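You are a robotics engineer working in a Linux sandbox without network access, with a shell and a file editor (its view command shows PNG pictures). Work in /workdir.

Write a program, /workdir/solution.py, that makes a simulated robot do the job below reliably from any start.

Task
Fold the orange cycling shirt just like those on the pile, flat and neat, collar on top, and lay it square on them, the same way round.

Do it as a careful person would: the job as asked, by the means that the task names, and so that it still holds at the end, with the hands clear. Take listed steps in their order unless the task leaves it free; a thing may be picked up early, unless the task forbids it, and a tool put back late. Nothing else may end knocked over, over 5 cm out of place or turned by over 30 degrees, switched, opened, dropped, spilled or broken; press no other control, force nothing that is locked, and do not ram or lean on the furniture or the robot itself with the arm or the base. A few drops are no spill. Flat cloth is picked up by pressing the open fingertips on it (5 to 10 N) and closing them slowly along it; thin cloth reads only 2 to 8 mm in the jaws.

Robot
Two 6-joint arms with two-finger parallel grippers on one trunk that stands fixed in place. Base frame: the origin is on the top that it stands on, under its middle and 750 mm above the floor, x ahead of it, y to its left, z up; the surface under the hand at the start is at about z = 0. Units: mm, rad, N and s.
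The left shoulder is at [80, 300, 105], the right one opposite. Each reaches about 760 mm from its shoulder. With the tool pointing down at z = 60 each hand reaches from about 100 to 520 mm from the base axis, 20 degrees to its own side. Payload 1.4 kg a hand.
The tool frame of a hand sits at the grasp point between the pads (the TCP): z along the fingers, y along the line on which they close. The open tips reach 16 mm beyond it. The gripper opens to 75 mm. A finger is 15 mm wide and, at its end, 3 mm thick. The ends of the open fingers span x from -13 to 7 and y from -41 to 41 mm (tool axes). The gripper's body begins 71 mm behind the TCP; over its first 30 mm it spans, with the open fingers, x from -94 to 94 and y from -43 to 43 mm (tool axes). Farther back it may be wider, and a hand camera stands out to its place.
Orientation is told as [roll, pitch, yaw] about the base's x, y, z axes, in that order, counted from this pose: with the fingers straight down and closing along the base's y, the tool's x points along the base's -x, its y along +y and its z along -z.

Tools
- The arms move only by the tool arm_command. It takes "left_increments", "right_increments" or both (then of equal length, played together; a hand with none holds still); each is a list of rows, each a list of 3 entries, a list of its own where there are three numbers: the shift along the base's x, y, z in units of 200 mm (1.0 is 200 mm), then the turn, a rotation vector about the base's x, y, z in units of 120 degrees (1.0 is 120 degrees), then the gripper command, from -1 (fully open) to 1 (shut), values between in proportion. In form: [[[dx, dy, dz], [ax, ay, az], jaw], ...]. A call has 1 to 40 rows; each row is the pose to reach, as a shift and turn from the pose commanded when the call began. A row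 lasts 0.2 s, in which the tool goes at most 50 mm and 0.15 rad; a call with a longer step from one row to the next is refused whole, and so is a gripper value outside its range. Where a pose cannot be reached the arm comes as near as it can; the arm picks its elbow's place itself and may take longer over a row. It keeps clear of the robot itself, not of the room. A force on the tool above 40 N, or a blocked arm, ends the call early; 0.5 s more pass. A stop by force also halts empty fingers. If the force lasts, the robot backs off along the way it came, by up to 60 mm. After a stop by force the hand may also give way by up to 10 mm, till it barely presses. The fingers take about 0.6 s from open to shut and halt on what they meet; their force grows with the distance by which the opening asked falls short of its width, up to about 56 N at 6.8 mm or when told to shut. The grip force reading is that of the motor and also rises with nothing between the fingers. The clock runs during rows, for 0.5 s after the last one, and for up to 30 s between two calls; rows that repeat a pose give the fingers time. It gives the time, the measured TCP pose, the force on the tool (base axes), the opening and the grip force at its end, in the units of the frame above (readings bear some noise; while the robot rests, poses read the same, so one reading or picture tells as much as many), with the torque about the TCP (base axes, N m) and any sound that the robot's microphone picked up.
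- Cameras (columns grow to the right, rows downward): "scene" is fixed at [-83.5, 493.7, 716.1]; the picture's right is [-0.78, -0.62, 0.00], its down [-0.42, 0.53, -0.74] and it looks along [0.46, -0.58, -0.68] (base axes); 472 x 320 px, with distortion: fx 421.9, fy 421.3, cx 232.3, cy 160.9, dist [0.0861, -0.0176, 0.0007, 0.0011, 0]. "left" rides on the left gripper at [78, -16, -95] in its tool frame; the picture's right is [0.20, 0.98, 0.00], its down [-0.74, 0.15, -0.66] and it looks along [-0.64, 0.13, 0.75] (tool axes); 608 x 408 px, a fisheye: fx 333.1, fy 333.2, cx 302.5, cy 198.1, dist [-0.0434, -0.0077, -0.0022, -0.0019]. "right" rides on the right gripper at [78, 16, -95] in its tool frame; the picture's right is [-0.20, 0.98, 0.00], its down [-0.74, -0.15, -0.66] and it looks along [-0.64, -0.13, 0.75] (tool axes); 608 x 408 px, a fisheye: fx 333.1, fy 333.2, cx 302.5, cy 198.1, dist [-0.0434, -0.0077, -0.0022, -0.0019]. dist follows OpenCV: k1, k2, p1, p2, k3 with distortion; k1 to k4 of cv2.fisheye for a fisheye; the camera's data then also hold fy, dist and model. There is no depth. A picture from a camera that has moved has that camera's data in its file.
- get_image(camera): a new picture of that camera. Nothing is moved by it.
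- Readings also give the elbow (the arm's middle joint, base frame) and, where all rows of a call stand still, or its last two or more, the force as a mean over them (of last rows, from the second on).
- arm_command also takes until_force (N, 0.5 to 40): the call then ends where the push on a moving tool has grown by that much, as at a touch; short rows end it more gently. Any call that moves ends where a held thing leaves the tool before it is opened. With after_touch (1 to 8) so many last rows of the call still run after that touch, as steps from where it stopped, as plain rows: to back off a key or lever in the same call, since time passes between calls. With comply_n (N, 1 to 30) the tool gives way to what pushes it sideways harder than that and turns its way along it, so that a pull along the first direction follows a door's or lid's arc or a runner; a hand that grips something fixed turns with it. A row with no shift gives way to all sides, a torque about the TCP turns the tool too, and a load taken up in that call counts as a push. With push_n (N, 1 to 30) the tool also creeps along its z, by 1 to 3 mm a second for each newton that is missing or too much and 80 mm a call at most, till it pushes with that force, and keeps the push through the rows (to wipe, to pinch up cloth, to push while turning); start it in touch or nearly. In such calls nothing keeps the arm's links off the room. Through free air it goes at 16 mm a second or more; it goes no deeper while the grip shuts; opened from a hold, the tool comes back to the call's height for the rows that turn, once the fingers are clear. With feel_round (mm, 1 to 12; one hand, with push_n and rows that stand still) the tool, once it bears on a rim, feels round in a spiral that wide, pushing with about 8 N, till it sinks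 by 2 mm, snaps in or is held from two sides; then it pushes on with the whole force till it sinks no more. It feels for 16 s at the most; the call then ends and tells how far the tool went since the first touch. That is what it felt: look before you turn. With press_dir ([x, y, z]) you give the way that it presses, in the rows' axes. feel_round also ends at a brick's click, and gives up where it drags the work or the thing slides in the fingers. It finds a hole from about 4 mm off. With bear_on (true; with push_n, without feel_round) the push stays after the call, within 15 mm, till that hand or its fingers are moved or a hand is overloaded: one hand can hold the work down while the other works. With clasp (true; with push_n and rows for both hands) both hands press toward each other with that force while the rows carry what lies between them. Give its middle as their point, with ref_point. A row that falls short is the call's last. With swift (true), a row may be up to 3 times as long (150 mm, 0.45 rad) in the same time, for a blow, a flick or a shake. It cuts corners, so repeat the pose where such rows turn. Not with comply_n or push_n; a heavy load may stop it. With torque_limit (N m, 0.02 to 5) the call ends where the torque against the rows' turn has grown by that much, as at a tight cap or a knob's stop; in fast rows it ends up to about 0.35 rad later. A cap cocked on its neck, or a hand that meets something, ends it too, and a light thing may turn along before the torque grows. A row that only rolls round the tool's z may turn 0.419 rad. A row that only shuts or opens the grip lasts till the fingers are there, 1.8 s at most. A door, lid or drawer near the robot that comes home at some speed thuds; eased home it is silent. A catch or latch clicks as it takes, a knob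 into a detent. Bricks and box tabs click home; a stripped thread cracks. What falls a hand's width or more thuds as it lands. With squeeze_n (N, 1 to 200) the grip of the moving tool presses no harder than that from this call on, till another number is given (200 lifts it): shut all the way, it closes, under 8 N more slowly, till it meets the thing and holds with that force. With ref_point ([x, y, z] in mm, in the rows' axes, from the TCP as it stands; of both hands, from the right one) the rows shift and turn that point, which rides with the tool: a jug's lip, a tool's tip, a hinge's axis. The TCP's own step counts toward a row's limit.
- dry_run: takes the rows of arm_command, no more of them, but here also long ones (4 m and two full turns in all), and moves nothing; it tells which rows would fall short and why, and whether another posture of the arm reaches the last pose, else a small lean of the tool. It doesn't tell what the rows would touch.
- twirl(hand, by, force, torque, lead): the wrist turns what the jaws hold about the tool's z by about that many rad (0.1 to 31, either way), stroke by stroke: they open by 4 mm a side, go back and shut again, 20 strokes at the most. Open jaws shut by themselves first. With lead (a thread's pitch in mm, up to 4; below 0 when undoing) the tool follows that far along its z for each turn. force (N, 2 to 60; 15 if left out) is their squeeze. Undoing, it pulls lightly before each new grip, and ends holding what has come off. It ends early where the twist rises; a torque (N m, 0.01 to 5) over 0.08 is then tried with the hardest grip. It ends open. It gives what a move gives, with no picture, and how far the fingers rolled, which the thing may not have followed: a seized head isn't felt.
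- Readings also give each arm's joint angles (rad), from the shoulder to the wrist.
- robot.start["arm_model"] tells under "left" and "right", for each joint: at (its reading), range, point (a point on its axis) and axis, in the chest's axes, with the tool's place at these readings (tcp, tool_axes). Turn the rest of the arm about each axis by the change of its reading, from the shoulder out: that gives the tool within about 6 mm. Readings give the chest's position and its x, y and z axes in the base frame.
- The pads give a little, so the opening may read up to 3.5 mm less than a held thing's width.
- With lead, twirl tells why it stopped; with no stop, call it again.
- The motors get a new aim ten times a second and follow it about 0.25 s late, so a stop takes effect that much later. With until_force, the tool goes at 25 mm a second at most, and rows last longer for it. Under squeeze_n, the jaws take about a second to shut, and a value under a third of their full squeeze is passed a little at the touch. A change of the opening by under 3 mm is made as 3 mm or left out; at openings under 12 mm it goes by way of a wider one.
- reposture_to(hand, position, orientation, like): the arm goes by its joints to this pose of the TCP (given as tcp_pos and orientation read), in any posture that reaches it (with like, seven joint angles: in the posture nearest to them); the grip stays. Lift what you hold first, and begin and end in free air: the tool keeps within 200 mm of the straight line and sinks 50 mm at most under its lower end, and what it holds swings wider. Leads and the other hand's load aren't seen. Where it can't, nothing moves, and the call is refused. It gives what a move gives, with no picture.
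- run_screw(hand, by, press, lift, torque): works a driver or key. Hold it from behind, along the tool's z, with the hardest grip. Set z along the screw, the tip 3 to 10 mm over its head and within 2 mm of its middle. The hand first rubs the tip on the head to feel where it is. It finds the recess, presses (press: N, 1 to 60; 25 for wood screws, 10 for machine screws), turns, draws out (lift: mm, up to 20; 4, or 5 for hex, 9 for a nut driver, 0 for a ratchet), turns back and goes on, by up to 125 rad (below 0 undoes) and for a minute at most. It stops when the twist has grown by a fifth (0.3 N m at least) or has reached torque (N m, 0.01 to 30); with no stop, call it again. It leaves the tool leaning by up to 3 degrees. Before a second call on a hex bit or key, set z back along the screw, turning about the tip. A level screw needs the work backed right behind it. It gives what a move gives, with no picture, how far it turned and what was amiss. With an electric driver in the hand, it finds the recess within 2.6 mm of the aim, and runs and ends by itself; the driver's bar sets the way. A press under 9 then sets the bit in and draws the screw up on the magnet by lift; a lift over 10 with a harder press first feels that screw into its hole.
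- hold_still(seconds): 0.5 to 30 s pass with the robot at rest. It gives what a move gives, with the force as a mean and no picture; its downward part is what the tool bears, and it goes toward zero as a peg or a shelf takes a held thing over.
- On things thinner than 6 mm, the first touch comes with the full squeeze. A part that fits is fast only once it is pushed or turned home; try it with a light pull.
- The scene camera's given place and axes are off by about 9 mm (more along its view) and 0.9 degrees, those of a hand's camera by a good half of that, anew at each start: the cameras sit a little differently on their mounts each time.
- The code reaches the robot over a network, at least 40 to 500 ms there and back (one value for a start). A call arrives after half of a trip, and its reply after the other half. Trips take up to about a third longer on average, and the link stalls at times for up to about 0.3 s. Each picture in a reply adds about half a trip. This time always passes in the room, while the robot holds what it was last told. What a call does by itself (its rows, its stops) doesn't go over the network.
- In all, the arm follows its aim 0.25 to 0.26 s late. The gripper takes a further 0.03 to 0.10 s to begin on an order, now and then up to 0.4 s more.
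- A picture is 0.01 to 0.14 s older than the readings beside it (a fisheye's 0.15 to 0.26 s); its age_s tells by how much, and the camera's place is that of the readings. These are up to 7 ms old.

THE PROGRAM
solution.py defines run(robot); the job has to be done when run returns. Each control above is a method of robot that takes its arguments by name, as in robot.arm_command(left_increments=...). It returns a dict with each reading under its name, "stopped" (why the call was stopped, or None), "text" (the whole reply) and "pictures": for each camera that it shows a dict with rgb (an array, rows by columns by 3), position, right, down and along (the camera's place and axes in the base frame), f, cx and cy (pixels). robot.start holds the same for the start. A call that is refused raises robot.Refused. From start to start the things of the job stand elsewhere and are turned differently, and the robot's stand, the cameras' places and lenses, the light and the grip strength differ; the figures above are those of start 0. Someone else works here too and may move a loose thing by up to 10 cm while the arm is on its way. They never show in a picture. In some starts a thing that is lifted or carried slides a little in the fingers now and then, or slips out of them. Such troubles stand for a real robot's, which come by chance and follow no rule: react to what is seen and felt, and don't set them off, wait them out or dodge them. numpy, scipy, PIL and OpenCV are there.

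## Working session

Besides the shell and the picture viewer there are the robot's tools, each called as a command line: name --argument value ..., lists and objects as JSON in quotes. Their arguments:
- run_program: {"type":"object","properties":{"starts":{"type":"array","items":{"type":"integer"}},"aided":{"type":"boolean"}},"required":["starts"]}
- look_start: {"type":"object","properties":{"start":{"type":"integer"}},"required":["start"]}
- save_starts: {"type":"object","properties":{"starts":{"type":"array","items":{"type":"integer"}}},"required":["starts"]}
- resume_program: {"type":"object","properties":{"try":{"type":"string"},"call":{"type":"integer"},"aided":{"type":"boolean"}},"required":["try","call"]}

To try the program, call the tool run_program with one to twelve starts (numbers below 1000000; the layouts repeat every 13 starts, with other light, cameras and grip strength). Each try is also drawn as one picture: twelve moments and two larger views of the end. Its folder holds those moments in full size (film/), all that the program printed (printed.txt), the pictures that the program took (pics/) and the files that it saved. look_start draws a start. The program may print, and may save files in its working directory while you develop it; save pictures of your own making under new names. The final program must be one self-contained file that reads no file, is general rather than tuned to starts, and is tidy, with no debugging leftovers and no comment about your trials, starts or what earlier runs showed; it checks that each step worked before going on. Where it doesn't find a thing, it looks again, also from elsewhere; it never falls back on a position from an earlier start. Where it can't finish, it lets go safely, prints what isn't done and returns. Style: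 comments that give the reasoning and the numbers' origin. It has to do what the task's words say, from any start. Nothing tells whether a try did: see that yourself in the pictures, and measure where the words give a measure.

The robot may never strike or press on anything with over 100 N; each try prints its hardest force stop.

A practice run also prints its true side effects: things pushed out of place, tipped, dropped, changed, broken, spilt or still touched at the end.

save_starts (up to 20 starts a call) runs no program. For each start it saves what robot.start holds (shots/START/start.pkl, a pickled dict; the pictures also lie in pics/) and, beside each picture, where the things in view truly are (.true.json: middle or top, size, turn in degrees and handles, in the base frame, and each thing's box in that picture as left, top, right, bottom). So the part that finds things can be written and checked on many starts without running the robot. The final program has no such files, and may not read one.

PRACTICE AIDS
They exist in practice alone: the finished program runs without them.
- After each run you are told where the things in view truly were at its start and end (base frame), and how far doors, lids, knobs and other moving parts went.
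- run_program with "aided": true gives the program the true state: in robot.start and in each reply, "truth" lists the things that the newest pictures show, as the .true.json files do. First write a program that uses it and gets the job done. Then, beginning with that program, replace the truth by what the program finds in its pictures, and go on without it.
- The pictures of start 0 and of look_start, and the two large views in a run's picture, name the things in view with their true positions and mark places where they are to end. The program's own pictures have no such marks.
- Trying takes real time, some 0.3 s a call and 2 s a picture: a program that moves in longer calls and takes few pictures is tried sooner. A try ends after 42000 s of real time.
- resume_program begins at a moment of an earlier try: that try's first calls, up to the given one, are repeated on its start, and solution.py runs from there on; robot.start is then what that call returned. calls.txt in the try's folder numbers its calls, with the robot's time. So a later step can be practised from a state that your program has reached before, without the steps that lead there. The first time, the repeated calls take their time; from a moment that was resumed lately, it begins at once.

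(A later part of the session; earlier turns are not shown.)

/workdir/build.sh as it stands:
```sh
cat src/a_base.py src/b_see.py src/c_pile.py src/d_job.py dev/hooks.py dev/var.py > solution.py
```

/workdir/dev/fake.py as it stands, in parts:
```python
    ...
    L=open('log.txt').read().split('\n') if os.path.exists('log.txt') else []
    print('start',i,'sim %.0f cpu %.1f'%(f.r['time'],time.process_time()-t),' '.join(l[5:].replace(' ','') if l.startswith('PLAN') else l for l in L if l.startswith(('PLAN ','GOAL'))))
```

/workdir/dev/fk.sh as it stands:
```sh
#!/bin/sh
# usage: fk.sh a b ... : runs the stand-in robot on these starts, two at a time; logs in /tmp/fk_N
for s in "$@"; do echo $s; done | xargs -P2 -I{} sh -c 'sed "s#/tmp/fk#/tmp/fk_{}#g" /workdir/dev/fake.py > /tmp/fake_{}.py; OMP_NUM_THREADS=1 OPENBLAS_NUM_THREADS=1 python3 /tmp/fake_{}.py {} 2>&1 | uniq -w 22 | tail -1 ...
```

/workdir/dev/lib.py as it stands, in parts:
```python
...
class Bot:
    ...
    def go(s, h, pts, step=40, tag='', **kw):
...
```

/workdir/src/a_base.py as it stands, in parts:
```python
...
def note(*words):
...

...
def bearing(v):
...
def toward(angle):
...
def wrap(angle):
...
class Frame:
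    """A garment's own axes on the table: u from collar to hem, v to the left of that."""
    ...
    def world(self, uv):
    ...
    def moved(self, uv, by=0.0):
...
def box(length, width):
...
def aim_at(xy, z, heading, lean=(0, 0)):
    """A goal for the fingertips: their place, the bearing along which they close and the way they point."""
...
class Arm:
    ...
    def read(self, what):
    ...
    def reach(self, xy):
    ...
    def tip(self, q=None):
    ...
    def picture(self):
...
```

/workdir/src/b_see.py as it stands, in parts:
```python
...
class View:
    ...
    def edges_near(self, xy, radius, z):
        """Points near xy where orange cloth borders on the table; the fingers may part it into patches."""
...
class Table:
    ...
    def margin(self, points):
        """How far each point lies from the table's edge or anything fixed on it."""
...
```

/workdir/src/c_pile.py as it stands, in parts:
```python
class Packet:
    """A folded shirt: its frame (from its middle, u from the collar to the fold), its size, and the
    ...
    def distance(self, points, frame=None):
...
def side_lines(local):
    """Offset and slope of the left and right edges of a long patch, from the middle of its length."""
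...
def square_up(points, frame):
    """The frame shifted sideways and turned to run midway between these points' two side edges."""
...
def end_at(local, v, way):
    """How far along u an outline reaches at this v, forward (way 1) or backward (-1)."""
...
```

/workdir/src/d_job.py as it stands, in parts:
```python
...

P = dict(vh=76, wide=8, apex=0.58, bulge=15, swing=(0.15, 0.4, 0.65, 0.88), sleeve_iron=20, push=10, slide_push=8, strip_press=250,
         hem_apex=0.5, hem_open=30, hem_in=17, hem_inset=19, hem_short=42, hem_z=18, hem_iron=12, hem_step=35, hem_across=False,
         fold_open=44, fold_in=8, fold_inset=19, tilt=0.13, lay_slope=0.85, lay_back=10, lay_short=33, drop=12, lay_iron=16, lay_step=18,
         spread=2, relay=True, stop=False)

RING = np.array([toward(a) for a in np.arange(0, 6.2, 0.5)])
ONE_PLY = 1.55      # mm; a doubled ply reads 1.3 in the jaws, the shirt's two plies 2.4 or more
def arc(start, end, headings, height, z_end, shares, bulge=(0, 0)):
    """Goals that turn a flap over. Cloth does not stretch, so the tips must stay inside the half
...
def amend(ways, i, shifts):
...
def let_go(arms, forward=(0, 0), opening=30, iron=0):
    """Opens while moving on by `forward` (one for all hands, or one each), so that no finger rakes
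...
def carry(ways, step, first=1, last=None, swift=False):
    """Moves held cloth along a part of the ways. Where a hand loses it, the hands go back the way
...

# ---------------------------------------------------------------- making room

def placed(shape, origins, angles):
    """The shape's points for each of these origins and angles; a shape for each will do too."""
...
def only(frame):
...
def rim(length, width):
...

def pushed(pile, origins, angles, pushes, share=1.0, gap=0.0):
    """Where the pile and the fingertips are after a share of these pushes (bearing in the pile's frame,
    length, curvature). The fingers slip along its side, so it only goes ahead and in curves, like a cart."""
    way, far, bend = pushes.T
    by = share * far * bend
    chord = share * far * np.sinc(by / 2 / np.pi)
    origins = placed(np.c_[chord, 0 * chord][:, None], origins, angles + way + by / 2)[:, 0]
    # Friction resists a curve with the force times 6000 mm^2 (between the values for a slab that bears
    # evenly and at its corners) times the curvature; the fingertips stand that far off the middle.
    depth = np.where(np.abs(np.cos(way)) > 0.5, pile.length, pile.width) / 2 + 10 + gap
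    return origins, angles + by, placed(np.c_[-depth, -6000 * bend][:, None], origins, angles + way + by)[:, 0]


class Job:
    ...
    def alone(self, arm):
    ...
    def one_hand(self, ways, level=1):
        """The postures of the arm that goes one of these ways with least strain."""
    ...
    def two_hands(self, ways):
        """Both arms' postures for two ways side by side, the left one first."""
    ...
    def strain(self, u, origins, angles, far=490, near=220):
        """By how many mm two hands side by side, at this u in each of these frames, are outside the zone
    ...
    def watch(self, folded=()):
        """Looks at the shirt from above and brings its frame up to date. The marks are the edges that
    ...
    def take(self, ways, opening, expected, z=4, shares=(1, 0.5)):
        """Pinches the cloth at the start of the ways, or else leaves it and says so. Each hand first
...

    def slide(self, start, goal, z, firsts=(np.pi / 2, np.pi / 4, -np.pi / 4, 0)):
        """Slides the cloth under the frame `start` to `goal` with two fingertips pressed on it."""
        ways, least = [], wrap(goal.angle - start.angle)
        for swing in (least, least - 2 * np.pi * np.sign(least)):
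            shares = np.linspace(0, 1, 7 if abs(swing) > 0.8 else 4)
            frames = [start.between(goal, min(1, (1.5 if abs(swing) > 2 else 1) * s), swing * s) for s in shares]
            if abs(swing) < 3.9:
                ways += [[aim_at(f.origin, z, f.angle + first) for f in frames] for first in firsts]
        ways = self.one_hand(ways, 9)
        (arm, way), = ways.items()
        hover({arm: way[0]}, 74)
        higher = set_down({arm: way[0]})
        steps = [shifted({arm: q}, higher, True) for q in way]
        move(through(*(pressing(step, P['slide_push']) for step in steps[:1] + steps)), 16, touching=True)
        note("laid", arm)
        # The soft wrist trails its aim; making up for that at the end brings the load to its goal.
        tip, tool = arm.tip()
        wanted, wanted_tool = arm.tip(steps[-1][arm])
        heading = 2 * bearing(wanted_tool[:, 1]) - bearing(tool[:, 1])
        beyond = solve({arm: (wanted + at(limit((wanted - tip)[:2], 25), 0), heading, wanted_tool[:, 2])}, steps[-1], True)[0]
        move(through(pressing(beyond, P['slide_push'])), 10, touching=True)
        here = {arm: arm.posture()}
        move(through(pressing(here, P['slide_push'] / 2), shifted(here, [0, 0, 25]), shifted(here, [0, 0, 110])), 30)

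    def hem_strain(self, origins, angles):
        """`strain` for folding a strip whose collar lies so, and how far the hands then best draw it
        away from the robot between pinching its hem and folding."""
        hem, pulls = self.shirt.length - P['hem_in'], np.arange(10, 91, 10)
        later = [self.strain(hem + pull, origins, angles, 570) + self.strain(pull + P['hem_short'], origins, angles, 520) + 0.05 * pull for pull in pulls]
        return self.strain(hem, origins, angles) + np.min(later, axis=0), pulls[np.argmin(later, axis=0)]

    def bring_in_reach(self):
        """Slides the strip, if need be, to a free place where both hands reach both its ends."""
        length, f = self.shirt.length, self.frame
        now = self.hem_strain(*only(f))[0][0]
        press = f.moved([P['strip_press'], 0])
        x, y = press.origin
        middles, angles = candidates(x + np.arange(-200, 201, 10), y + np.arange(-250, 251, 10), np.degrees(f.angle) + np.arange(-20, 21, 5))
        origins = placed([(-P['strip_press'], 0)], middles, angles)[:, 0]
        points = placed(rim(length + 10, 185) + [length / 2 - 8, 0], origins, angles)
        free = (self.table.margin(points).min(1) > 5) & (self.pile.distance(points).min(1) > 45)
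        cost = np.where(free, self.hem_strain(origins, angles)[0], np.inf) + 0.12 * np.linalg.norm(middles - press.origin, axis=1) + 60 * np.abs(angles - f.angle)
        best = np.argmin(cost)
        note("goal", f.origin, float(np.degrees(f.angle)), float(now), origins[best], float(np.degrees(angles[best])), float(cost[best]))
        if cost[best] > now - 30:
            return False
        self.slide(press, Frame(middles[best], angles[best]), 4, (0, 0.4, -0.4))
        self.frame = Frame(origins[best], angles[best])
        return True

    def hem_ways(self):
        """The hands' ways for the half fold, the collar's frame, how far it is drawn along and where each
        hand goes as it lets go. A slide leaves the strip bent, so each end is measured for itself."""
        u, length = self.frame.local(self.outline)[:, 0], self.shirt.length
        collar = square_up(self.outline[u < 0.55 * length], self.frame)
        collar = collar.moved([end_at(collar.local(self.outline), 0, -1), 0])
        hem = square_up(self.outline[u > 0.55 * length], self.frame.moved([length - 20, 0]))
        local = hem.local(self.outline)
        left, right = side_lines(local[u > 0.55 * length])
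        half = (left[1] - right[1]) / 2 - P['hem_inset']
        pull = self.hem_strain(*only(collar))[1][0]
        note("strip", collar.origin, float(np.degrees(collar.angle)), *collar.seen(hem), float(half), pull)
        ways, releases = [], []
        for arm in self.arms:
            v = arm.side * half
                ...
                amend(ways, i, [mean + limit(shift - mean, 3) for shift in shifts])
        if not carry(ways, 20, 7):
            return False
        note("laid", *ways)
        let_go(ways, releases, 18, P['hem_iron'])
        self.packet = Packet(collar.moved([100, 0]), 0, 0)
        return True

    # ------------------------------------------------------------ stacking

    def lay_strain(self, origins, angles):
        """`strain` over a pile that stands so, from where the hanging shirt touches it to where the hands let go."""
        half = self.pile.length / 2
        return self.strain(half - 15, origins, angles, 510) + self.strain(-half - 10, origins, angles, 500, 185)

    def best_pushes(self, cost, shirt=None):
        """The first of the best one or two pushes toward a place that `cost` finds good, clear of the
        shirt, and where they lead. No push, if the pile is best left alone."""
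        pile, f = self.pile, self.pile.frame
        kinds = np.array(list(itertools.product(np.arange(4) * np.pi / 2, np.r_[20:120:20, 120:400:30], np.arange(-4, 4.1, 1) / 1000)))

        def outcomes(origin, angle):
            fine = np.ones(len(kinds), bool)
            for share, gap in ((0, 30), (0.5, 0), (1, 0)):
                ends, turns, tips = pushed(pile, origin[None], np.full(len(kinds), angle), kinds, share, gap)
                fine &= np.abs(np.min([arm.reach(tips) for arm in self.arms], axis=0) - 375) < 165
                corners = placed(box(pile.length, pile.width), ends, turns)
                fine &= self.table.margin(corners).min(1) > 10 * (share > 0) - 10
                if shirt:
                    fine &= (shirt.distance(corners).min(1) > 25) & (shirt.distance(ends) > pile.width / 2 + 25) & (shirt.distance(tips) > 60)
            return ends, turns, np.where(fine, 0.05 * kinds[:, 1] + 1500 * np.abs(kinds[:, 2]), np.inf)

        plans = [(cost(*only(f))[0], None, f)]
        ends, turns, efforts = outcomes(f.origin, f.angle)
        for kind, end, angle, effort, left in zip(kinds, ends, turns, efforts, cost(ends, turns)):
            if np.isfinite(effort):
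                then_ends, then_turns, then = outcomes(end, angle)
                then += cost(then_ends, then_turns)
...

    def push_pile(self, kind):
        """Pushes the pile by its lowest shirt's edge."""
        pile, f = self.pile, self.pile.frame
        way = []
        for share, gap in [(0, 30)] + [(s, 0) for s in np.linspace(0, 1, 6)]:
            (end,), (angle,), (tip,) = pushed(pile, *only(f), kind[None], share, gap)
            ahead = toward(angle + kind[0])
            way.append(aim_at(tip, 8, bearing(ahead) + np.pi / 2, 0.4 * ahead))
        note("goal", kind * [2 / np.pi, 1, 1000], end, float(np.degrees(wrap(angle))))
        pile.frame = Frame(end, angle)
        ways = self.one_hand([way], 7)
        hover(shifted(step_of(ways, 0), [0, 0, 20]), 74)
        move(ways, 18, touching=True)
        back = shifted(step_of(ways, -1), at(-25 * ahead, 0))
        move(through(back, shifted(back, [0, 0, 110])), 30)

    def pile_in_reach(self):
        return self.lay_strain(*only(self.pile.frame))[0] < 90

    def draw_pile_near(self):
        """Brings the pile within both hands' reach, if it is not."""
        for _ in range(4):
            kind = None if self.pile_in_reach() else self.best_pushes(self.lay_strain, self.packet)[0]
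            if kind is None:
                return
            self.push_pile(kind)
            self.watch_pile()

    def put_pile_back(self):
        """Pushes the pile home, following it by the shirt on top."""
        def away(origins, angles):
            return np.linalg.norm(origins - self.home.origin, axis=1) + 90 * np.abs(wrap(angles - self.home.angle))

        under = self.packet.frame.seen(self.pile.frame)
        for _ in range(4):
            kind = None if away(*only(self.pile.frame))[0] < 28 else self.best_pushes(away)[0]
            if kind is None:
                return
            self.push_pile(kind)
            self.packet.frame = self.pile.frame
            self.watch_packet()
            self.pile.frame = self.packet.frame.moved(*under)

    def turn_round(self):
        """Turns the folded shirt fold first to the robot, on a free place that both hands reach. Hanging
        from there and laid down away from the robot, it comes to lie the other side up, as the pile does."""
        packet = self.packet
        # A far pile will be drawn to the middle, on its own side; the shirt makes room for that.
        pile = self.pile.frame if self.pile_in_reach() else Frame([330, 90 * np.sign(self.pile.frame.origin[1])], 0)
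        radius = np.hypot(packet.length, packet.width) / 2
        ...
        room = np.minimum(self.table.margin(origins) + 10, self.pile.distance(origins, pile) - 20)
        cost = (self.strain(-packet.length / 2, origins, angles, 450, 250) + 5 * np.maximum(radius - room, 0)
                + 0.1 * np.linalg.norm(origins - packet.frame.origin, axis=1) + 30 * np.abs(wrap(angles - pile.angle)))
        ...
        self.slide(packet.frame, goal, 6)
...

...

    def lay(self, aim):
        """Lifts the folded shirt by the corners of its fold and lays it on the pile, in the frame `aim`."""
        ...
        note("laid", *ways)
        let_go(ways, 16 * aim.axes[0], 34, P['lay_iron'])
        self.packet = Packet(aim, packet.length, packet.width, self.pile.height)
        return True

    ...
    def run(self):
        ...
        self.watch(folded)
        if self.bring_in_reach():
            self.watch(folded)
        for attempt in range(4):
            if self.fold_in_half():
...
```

```bash
cd /workdir; python3 - <<'E'
p='src/d_job.py'; s=open(p).read()
def between(a,b,new):
    global s
    i=s.index(a); j=s.index(b,i); s=s[:i]+new+s[j:]
def rep(a,b):
    global s
    assert s.count(a)==1,(a,s.count(a)); s=s.replace(a,b)
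between("P = dict(","RING =",'''P = dict(vh=76, wide=8, apex=0.58, bulge=15, swing=(0.15, 0.4, 0.65, 0.88), sleeve_iron=20, push=10, slide_push=8,
         hem_apex=0.5, hem_open=30, hem_in=17, hem_inset=19, hem_short=18, hem_z=18, hem_iron=24, hem_step=35, hem_mirror=1,
         grip='collar', fold_open=44, fold_in=8, fold_inset=19, tilt=0.13, lay_slope=0.85, lay_back=10, lay_short=47, drop=14, lay_iron=22, lay_step=18,
         spread=2, relay=True, stop=False, push_z=0)

''')
rep('''# ---------------------------------------------------------------- making room
''','''def trailed(arms, collar, outline):
    """Where the strip's collar end has trailed to, as each hand's own camera sees it: a frame for
    each hand, or None. `outline` is that end's edge, in the frame `collar` where it is expected."""
    seen = [collar.local(arm.picture().edges_near(collar.world([-10, 0]), 170, 4))[::3] for arm in arms]
    seen, tree = [points[points[:, 0] < 95] for points in seen], cKDTree(outline)

    def frames(x):
        return [Frame(x[:2] + own, x[2]) for own in x[3:].reshape(2, 2)]

    def misfit(x):
        # The strip swings about its hem, and the cameras disagree by a few mm only.
        return np.r_[np.concatenate([tree.query(f.local(points))[0] for f, points in zip(frames(x), seen)]),
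                     0.1 * x[0], 0.2 * (x[1] + 400 * x[2]), 0.8 * x[3:]]

    fit = min((least_squares(lambda x: misfit(x - 100), 100 + np.r_[u, v, -v / 400, 0, 0, 0, 0], loss="cauchy", f_scale=4, diff_step=[0.01, 0.01, 5e-5] + [0.01] * 4,
                             x_scale=[1, 1, 0.01, 1, 1, 1, 1], max_nfev=30) for u in (-15, 15) for v in (-25, 0, 25)), key=lambda fit: fit.cost)
    good = np.sum(fit.fun[:-6] < 4)
    note("trailed", [len(points) for points in seen], good, fit.x - 100)
    return [collar.moved(f.origin, f.angle) for f in frames(fit.x - 100)] if good > 25 and np.abs(fit.x[:2] - 100).max() < 55 else None


def jaw_turn(arm, places, angles):
    """By how much the jaws must be turned off these bearings to pinch at these places. They have to be
    level, so a far hand can only lean about the line on which they close, and only with its wrist
    outward. It reaches 455 mm upright and, with that line across its reach, 85 mm more."""
    needed = np.arcsin(np.clip((arm.reach(places) - 460) / 85, 0, 1))
    off = arm.side * wrap(angles - bearing((places - arm.base).T))
    return arm.side * np.where(needed > 0, np.clip(needed - off, 0, np.pi / 2), 0)


# ---------------------------------------------------------------- making room
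''')
rep('''def pushed(pile, origins''','''def walked(frame, steps, share=1.0):
    """Where the strip is after a share of these steps: the u at which it is pressed, the u about
    which it turns, how far it is drawn along and by how much it turns."""
    _, pivot, far, by = steps.T
    by = share * by
    ahead = share * far * np.sinc(by / 2 / np.pi) * toward(frame.angle + by / 2)
    return frame.origin + (np.outer(frame.axes[0], pivot) + ahead - pivot * toward(frame.angle + by)).T, frame.angle + by


def best_step(frame, kinds, outcomes, cost):
    """The first of the one or two steps of these kinds that lead where `cost` is least, their own
    effort included, or None if it is best to stay."""
    plans = [(cost(*only(frame))[0], None)]
    ends, turns, efforts = outcomes(frame)
    for kind, end, angle, effort, left in zip(kinds, ends, turns, efforts, cost(ends, turns)):
        if np.isfinite(effort):
            then_ends, then_turns, then = outcomes(Frame(end, angle))
            plans.append((effort + min(left, 12 + (then + cost(then_ends, then_turns)).min()), kind))
    note("steps", float(plans[0][0]), float(min(p[0] for p in plans)))
    return min(plans, key=lambda p: p[0])[1]


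def pushed(pile, origins''')
between("    def slide(self, start","        ways = self.one_hand(ways, 9)",'''    def slide(self, paths, z, firsts):
        """Slides the cloth with two fingertips pressed on it, through the frames of one of these paths,
        with the jaws at one of the angles `firsts` to them."""
        ways = [[aim_at(f.origin, z, f.angle + first) for f in path] for path in paths for first in firsts]
''')
between("    def hem_strain(","    # ------------------------------------------------------------ stacking",'''    def hem_strain(self, origins, angles):
        """`strain` for folding a strip whose collar lies so, and how far the hands then best draw it
        away from the robot between pinching its hem and folding."""
        hem, pulls = self.shirt.length - P['hem_in'], np.arange(10, 111, 10)
        later = [self.strain(hem + pull, origins, angles, 590) + self.strain(pull + P['hem_short'] - 20 - P['hem_iron'], origins, angles, 540, 190)
                 + 0.05 * pull for pull in pulls]
        askew = sum(np.abs(jaw_turn(arm, placed([(hem, arm.side * 70)], origins, angles)[:, 0], angles)) for arm in self.arms)
        return self.strain(hem, origins, angles, 510) + 25 * askew + np.min(later, axis=0), pulls[np.argmin(later, axis=0)]

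    def walk_strip(self):
        """Takes a step toward a free place where both hands reach both ends of the strip, if that is
        worth it. Slid by its middle it would buckle, so it is swung and drawn by one end at a time,
        about the place where the table's friction lets it turn of itself."""
        f, length = self.frame, self.shirt.length
        edge = rim(length + 10, 185) + [length / 2 - 8, 0]
        kinds = np.array([(press, pivot, np.sign(press - pivot) * far, by) for press, pivot in ((120, 350), (310, 78))
                          for far in range(0, 161, 20) for by in np.radians(np.arange(-45, 46, 5))])

        def outcomes(frame):
            fine = np.min([arm.reach(frame.world(kinds[:, :1] * [1, 0])) for arm in self.arms], axis=0) < 490
            for share in (0.5, 1):
                ends, turns = walked(frame, kinds, share)
                points = placed(edge, ends, turns)
                fine &= (self.table.margin(points).min(1) > 0) & (self.pile.distance(points).min(1) > 25)
            return ends, turns, np.where(fine, 22 + 0.04 * np.abs(kinds[:, 2]) + 20 * np.abs(kinds[:, 3]), np.inf)

        def cost(origins, angles):
            return self.hem_strain(origins, angles)[0] + np.maximum(50 - self.pile.distance(placed(edge, origins, angles)).min(1), 0)

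        kind = best_step(f, kinds, outcomes, cost)
        if kind is None:
            return False
        path = [Frame(*(x[0] for x in walked(f, kind[None], share))) for share in np.linspace(0, 1, 5)]
        note("goal", kind * [1, 1, 1, 57.3], path[-1].origin, float(np.degrees(path[-1].angle)))
        self.slide([[frame.moved([kind[0], 0]) for frame in path]], 4, (0, 0.5, -0.5, np.pi / 2))
        self.frame = path[-1]
        return True

    def hem_ways(self):
        """The hands' ways for the half fold, the collar's frame and how far it is drawn along. A slide
        may leave the strip bent, so each end is measured for itself."""
        u, length = self.frame.local(self.outline)[:, 0], self.shirt.length
        collar = square_up(self.outline[u < 0.55 * length], self.frame)
        collar = collar.moved([end_at(collar.local(self.outline), 0, -1), 0])
        hem = square_up(self.outline[u > 0.55 * length], self.frame.moved([length - 20, 0]))
        local = hem.local(self.outline)
        left, right = side_lines(local[u > 0.55 * length])
        half = (left[1] - right[1]) / 2 - P['hem_inset']
        pull = self.hem_strain(*only(collar))[1][0]
        helds = [hem.world([end_at(local, arm.side * half, 1) - P['hem_in'], arm.side * half]) for arm in self.arms]
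        far = collar.local(helds)[:, 0].mean()
        note("strip", collar.origin, float(np.degrees(collar.angle)), *collar.seen(hem), float(half), pull, [int(np.degrees(jaw_turn(a, h, hem.angle))) for a, h in zip(self.arms, helds)])
        ways = []
        for arm, held in zip(self.arms, helds):
            askew = float(jaw_turn(arm, held, hem.angle))
            # Closing along the strip, the inner finger has itself drawn it on by half the opening.
            own = hem.local(held)[0] - hem.local(helds)[:, 0].mean() + P['hem_open'] / 2 * (1 - np.cos(askew))
            drawn, target = collar.world([(far + own + pull, arm.side * half), (pull - 5 + P['hem_short'], arm.side * half)])
            headings = collar.angle + askew, collar.angle - P['hem_mirror'] * askew
            ways.append([aim_at(held, 2, hem.angle + askew), aim_at(drawn - (pull - 3) * collar.axes[0], 24, headings[0]), aim_at(drawn, 22, headings[0])]
                        + arc(drawn, target, headings, P['hem_apex'] * length / 2, P['hem_z'], (0.1, 0.3, 0.55, 0.8, 0.93)))
        return ways, collar, pull - 5

    def fold_in_half(self):
        """Pinches the hem by its corners, draws the strip straight and lays the hem on the shoulders."""
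        ways, collar, drawn = self.hem_ways()
        ways, outline = self.two_hands(ways), collar.local(self.outline)
        if not (self.take(ways, P['hem_open'], self.outline, 4, (1, 1, 1, 0.7, 0.4)) and carry(ways, 20, 1, 3)):
            return False
        self.frame = collar = collar.moved([drawn, 0])
        if not carry(ways, P['hem_step'], 3, 7):
            return False
        note("apex", *ways)
        # Just short of the shoulders, the hands look where those have got to.
        frames = trailed(self.arms, collar, outline[outline[:, 0] < 150])
        if frames:
            for i in (7, 8):
                tips = [arm.tip(ways[arm][i])[0][:2] for arm in self.arms]
                amend(ways, i, [f.world(collar.local(tip)) - tip for f, tip in zip(frames, tips)])
            collar = frames[0]
        if not carry(ways, 20, 7):
            return False
        note("laid", *ways)
        let_go(ways, -15 * collar.axes[0], 18, P['hem_iron'])
        self.packet = Packet(collar.moved([100, 0]), 0, 0)
        return True

''')
between("    def lay_strain(","    def push_pile(",'''    def lay_strain(self, origins, angles):
        """`strain` over a pile that stands so, from where the hanging shirt touches it to where the hands let go."""
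        half = self.pile.length / 2
        if P['grip'] == 'collar':
            return self.strain(half + 5, origins, angles, 490) + self.strain(10 - half, origins, angles, 500, 190)
        return self.strain(half - 15, origins, angles, 510) + self.strain(-half - 10, origins, angles, 500, 185)

    def best_push(self, cost, shirt=None):
        """The push that best brings the pile toward a place that `cost` finds good, clear of the shirt,
        or None if the pile is best left alone."""
        pile = self.pile
        kinds = np.array(list(itertools.product(np.arange(4) * np.pi / 2, np.r_[20:120:20, 120:400:30], np.arange(-3, 3.1, 1) / 1000)))

        def outcomes(frame):
            fine = np.ones(len(kinds), bool)
            for share, gap in ((0, 30), (0.5, 0), (1, 0)):
                ends, turns, tips = pushed(pile, frame.origin[None], np.full(len(kinds), frame.angle), kinds, share, gap)
                fine &= np.abs(np.min([arm.reach(tips) for arm in self.arms], axis=0) - 375) < 165
                corners = placed(box(pile.length, pile.width), ends, turns)
                fine &= self.table.margin(corners).min(1) > 10 * (share > 0) - 10
                if shirt:
                    fine &= (shirt.distance(corners).min(1) > 25) & (shirt.distance(ends) > pile.width / 2 + 25) & (shirt.distance(tips) > 60)
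            return ends, turns, np.where(fine, 8 + 0.04 * kinds[:, 1] + 1500 * np.abs(kinds[:, 2]), np.inf)

        return best_step(pile.frame, kinds, outcomes, cost)

''')
rep("way.append(aim_at(tip, 8, bearing(ahead) + np.pi / 2, 0.4 * ahead))","way.append(aim_at(tip, P['push_z'], bearing(ahead) + np.pi / 2, 0.5 * ahead))")
rep("self.best_pushes(self.lay_strain, self.packet)[0]","self.best_push(self.lay_strain, self.packet)")
rep("self.best_pushes(away)[0]","self.best_push(away)")
rep("return self.lay_strain(*only(self.pile.frame))[0] < 90","note('laystrain', self.lay_strain(*only(self.pile.frame)))\n        return self.lay_strain(*only(self.pile.frame))[0] < P.get('lay_ok', 110)")
between("        cost = (self.strain(-packet.length / 2","    def lay(self, aim)",'''        grip = self.strain(packet.length / 2 - 20, origins, angles, 430, 250) if P['grip'] == 'collar' else self.strain(-packet.length / 2, origins, angles, 450, 250)
        cost = (grip + 5 * np.maximum(radius - room, 0)
                + 0.1 * np.linalg.norm(origins - packet.frame.origin, axis=1) + 30 * np.abs(wrap(angles - pile.angle)))
        goal = Frame(origins[np.argmin(cost)], angles[np.argmin(cost)] + np.pi)
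        note("goal", goal.origin, float(np.degrees(goal.angle)), float(cost.min()))
        least = wrap(goal.angle - packet.frame.angle)
        paths = [[packet.frame.between(goal, min(1, 1.5 * s), swing * s) for s in np.linspace(0, 1, 7)]
                 for swing in (least, least - 2 * np.pi * np.sign(least)) if abs(swing) < 3.9]
        self.slide(paths, 6, (np.pi / 2, np.pi / 4, -np.pi / 4, 0))
        packet.frame = goal

    def lay_ways(self, aim):
        packet, height = self.packet, self.pile.height
        frame, outward = packet.frame, 1
        if P['grip'] == 'collar':
            frame, aim, outward = frame.moved([0, 0], np.pi), aim.moved([0, 0], np.pi), -1
        local = frame.local(self.outline)
        near_end = local[local[:, 0] > packet.length / 2 - 60, 1]
        middle, half = (near_end.max() + near_end.min()) / 2, max(np.ptp(near_end) / 2 - P['fold_inset'], 60)
        corners = np.array([(end_at(local, v, 1) - P['fold_in'], v) for v in (middle + half, middle - half)])
        note("corners", corners.ravel())
        if P['grip'] == 'collar':
            corners[:, 0] = corners[:, 0].mean()
        corners = frame.world(corners)
        fold = Frame(corners.mean(0), bearing(corners[0] - corners[1]) - np.pi / 2)
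        facing = np.sign(np.cos(fold.angle - aim.angle))
        swing = wrap(aim.angle - fold.angle + (facing < 0) * np.pi)
        hang, end = packet.length - P['lay_short'], packet.length / 2 - P['lay_short']
        top, first, lifted = height + hang + 28, end - hang - P['lay_back'], fold.moved([-0.3 * hang, 0])
        ways = []
        for side in (facing * outward, -facing * outward):
            v = side * (half + P['spread'])
            way = [aim_at(fold.world([0, side * half]), packet.height + 2, fold.angle, [-P['tilt'], -0.25 * side] @ fold.axes)]
            steps = [(fold.between(lifted, s**1.5, 0), packet.height + 20 + (top - packet.height - 20) * s) for s in (0.15, 0.55, 1)]
            steps += [(lifted.between(aim.moved([first, 0]), s, swing * s), top) for s in (0.33, 0.67, 1)]
            for s in (0.1, 0.35, 0.55, 0.75, 0.9, 1):
                z = height + P['drop'] + hang * (P['lay_slope'] * (1 - s) + (1 - P['lay_slope']) * np.sqrt(1 - s * s))
                steps.append((Frame(aim.world([first + (end - first) * s, 0]), fold.angle + swing), z))
            ways.append(way + [aim_at(f.world([0, v]), z, f.angle, -0.25 * side * f.axes[1]) for f, z in steps])
        return ways

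''')
rep("let_go(ways, 16 * aim.axes[0], 34, P['lay_iron'])","let_go(ways, (-16 if P['grip'] == 'collar' else 16) * aim.axes[0], 34, P['lay_iron'])")
rep('''        if self.bring_in_reach():
            self.watch(folded)
''','''        for _ in range(4):
            if not self.walk_strip():
                break
            self.watch(folded)
''')
open(p,'w').write(s)
E
cat > dev/var.py <<'E'
SNAP=dict(); SCENE=()
VARIANTS={}
E
sed -i "s/l.startswith(('PLAN ','GOAL'))/l.startswith(('PLAN ','GOAL','STEPS','STRIP','TRAILED','LAYSTRAIN'))/" dev/fake.py
sh build.sh; sh dev/fk.sh 0 4 6 12 | sed 's/  */ /g'
```

```text
start 0 sim 217 cpu 27.8 l1.9 l21.7 STEPS 30.7 29.4 GOAL [310. 78. 0. 5.] [77.61 1.67] -2.59 l0.0 STEPS 5.46 5.46 STRIP [76.15 1.73] -2.57 [4.1539e+02 9.0000e-02] 0.0 81.43 80 [0, 0] lr16.6 TRAILED [77, 120] 197 [-0.26 -0.78 0.01 -0.32 -0.54 -0.16 0.06] LAYSTRAIN [484.93] GOAL [ 250. -160.] 210.0 31.05 r0.0 LAYSTRAIN [484.93] STEPS 484.93 45.8 GOAL [ 3. 270. 2.] [288.43 187.1 ] 3.94 l19.4 LAYSTRAIN [121.54] STEPS 121.54 12.0 GOAL [ 3. 100. 0.] [295.9 87.66] 4.02 l0.0 LAYSTRAIN [0.] lr13.5 STEPS 411.9 46.93 GOAL [ 1. 360. -1.] [336.71 443.61] -16.79 l16.9
start 4 sim 190 cpu 32.4 r0.0 r2.3 STEPS 310.57 123.56 GOAL [310. 78. 0. 15.] [ 312.45 -401.78] 65.83 r0.0 STEPS 228.4 84.45 GOAL [120. 350. -20. -35.] [ 141.65 -276.05] 30.59 r0.0 STEPS 48.97 48.97 STRIP [ 138.86 -276.3 ] 30.62 [ 4.1494e+02 -5.0000e-02] -0.0 81.37 90 [0, -45] lr12.0 TRAILED [132, 74] 206 [-1.02 1.56 -0.01 -0.05 0.77 -0.51 0.22] LAYSTRAIN [82.5] GOAL [ 260. -180.] 220.0 4.36 r0.0 LAYSTRAIN [82.5] lr17.5
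start 12 sim 187 cpu 24.3 r0.0 r0.0 STEPS 306.2 131.53 GOAL [310. 78. 60. 10.] [ 334.53 -357.4 ] 60.85 r0.0 STEPS 302.36 91.86 GOAL [120. 350. -80. -30.] [ 149.51 -287.91] 30.83 r0.0 STEPS 54.96 54.96 STRIP [ 147.36 -288.49] 31.01 [ 4.1594e+02 -4.0000e-02] -0.0 81.41 100 [0, -51] lr16.3 TRAILED [132, 73] 205 [-0.85 1.35 0.01 0.77 0.43 -0.05 0.17] LAYSTRAIN [84.52] GOAL [ 250. -190.] 220.0 12.98 r0.0 LAYSTRAIN [84.52] lr17.7
start 6 sim 197 cpu 31.7 r0.0 r20.3 STEPS 544.75 150.59 GOAL [ 120. 350. -100. -30.] [ 152.33 -267.33] 6.96 r0.0 STEPS 368.86 102.06 GOAL [310. 78. 0. 35.] [ 170.18 -309.45] 41.92 r0.0 STEPS 66.73 66.73 STRIP [ 169.01 -309.64] 42.01 [ 4.1472e+02 -8.0000e-02] -0.0 81.35 90 [0, -61] lr15.7 TRAILED [131, 69] 200 [-0.49 2.02 -0. 1.57 0.85 0.32 0.05] LAYSTRAIN [71.5] GOAL [ 250. -200.] 220.0 22.56 r0.0 LAYSTRAIN [71.5] lr17.2
```

```bash
cd /workdir; ls; wc -l src/*.py dev/hooks.py dev/var.py; cat build.sh; cat dev/var.py; ls runs | tail -15
```

```text
build.sh
dev
log.txt
old
pics
runs
shots
solution.py
src
start0
views.pkl
  399 src/a_base.py
  224 src/b_see.py
  103 src/c_pile.py
  720 src/d_job.py
   84 dev/hooks.py
    2 dev/var.py
 1532 total
cat src/a_base.py src/b_see.py src/c_pile.py src/d_job.py dev/hooks.py dev/var.py > solution.py
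SNAP=dict(); SCENE=()
VARIANTS={}
015_start7
015_start8
015_start9
016_start0
016_start1
016_start10
016_start11
016_start12
016_start2
016_start3
016_start4
016_start5
016_start6
016_start8
016_start9
```

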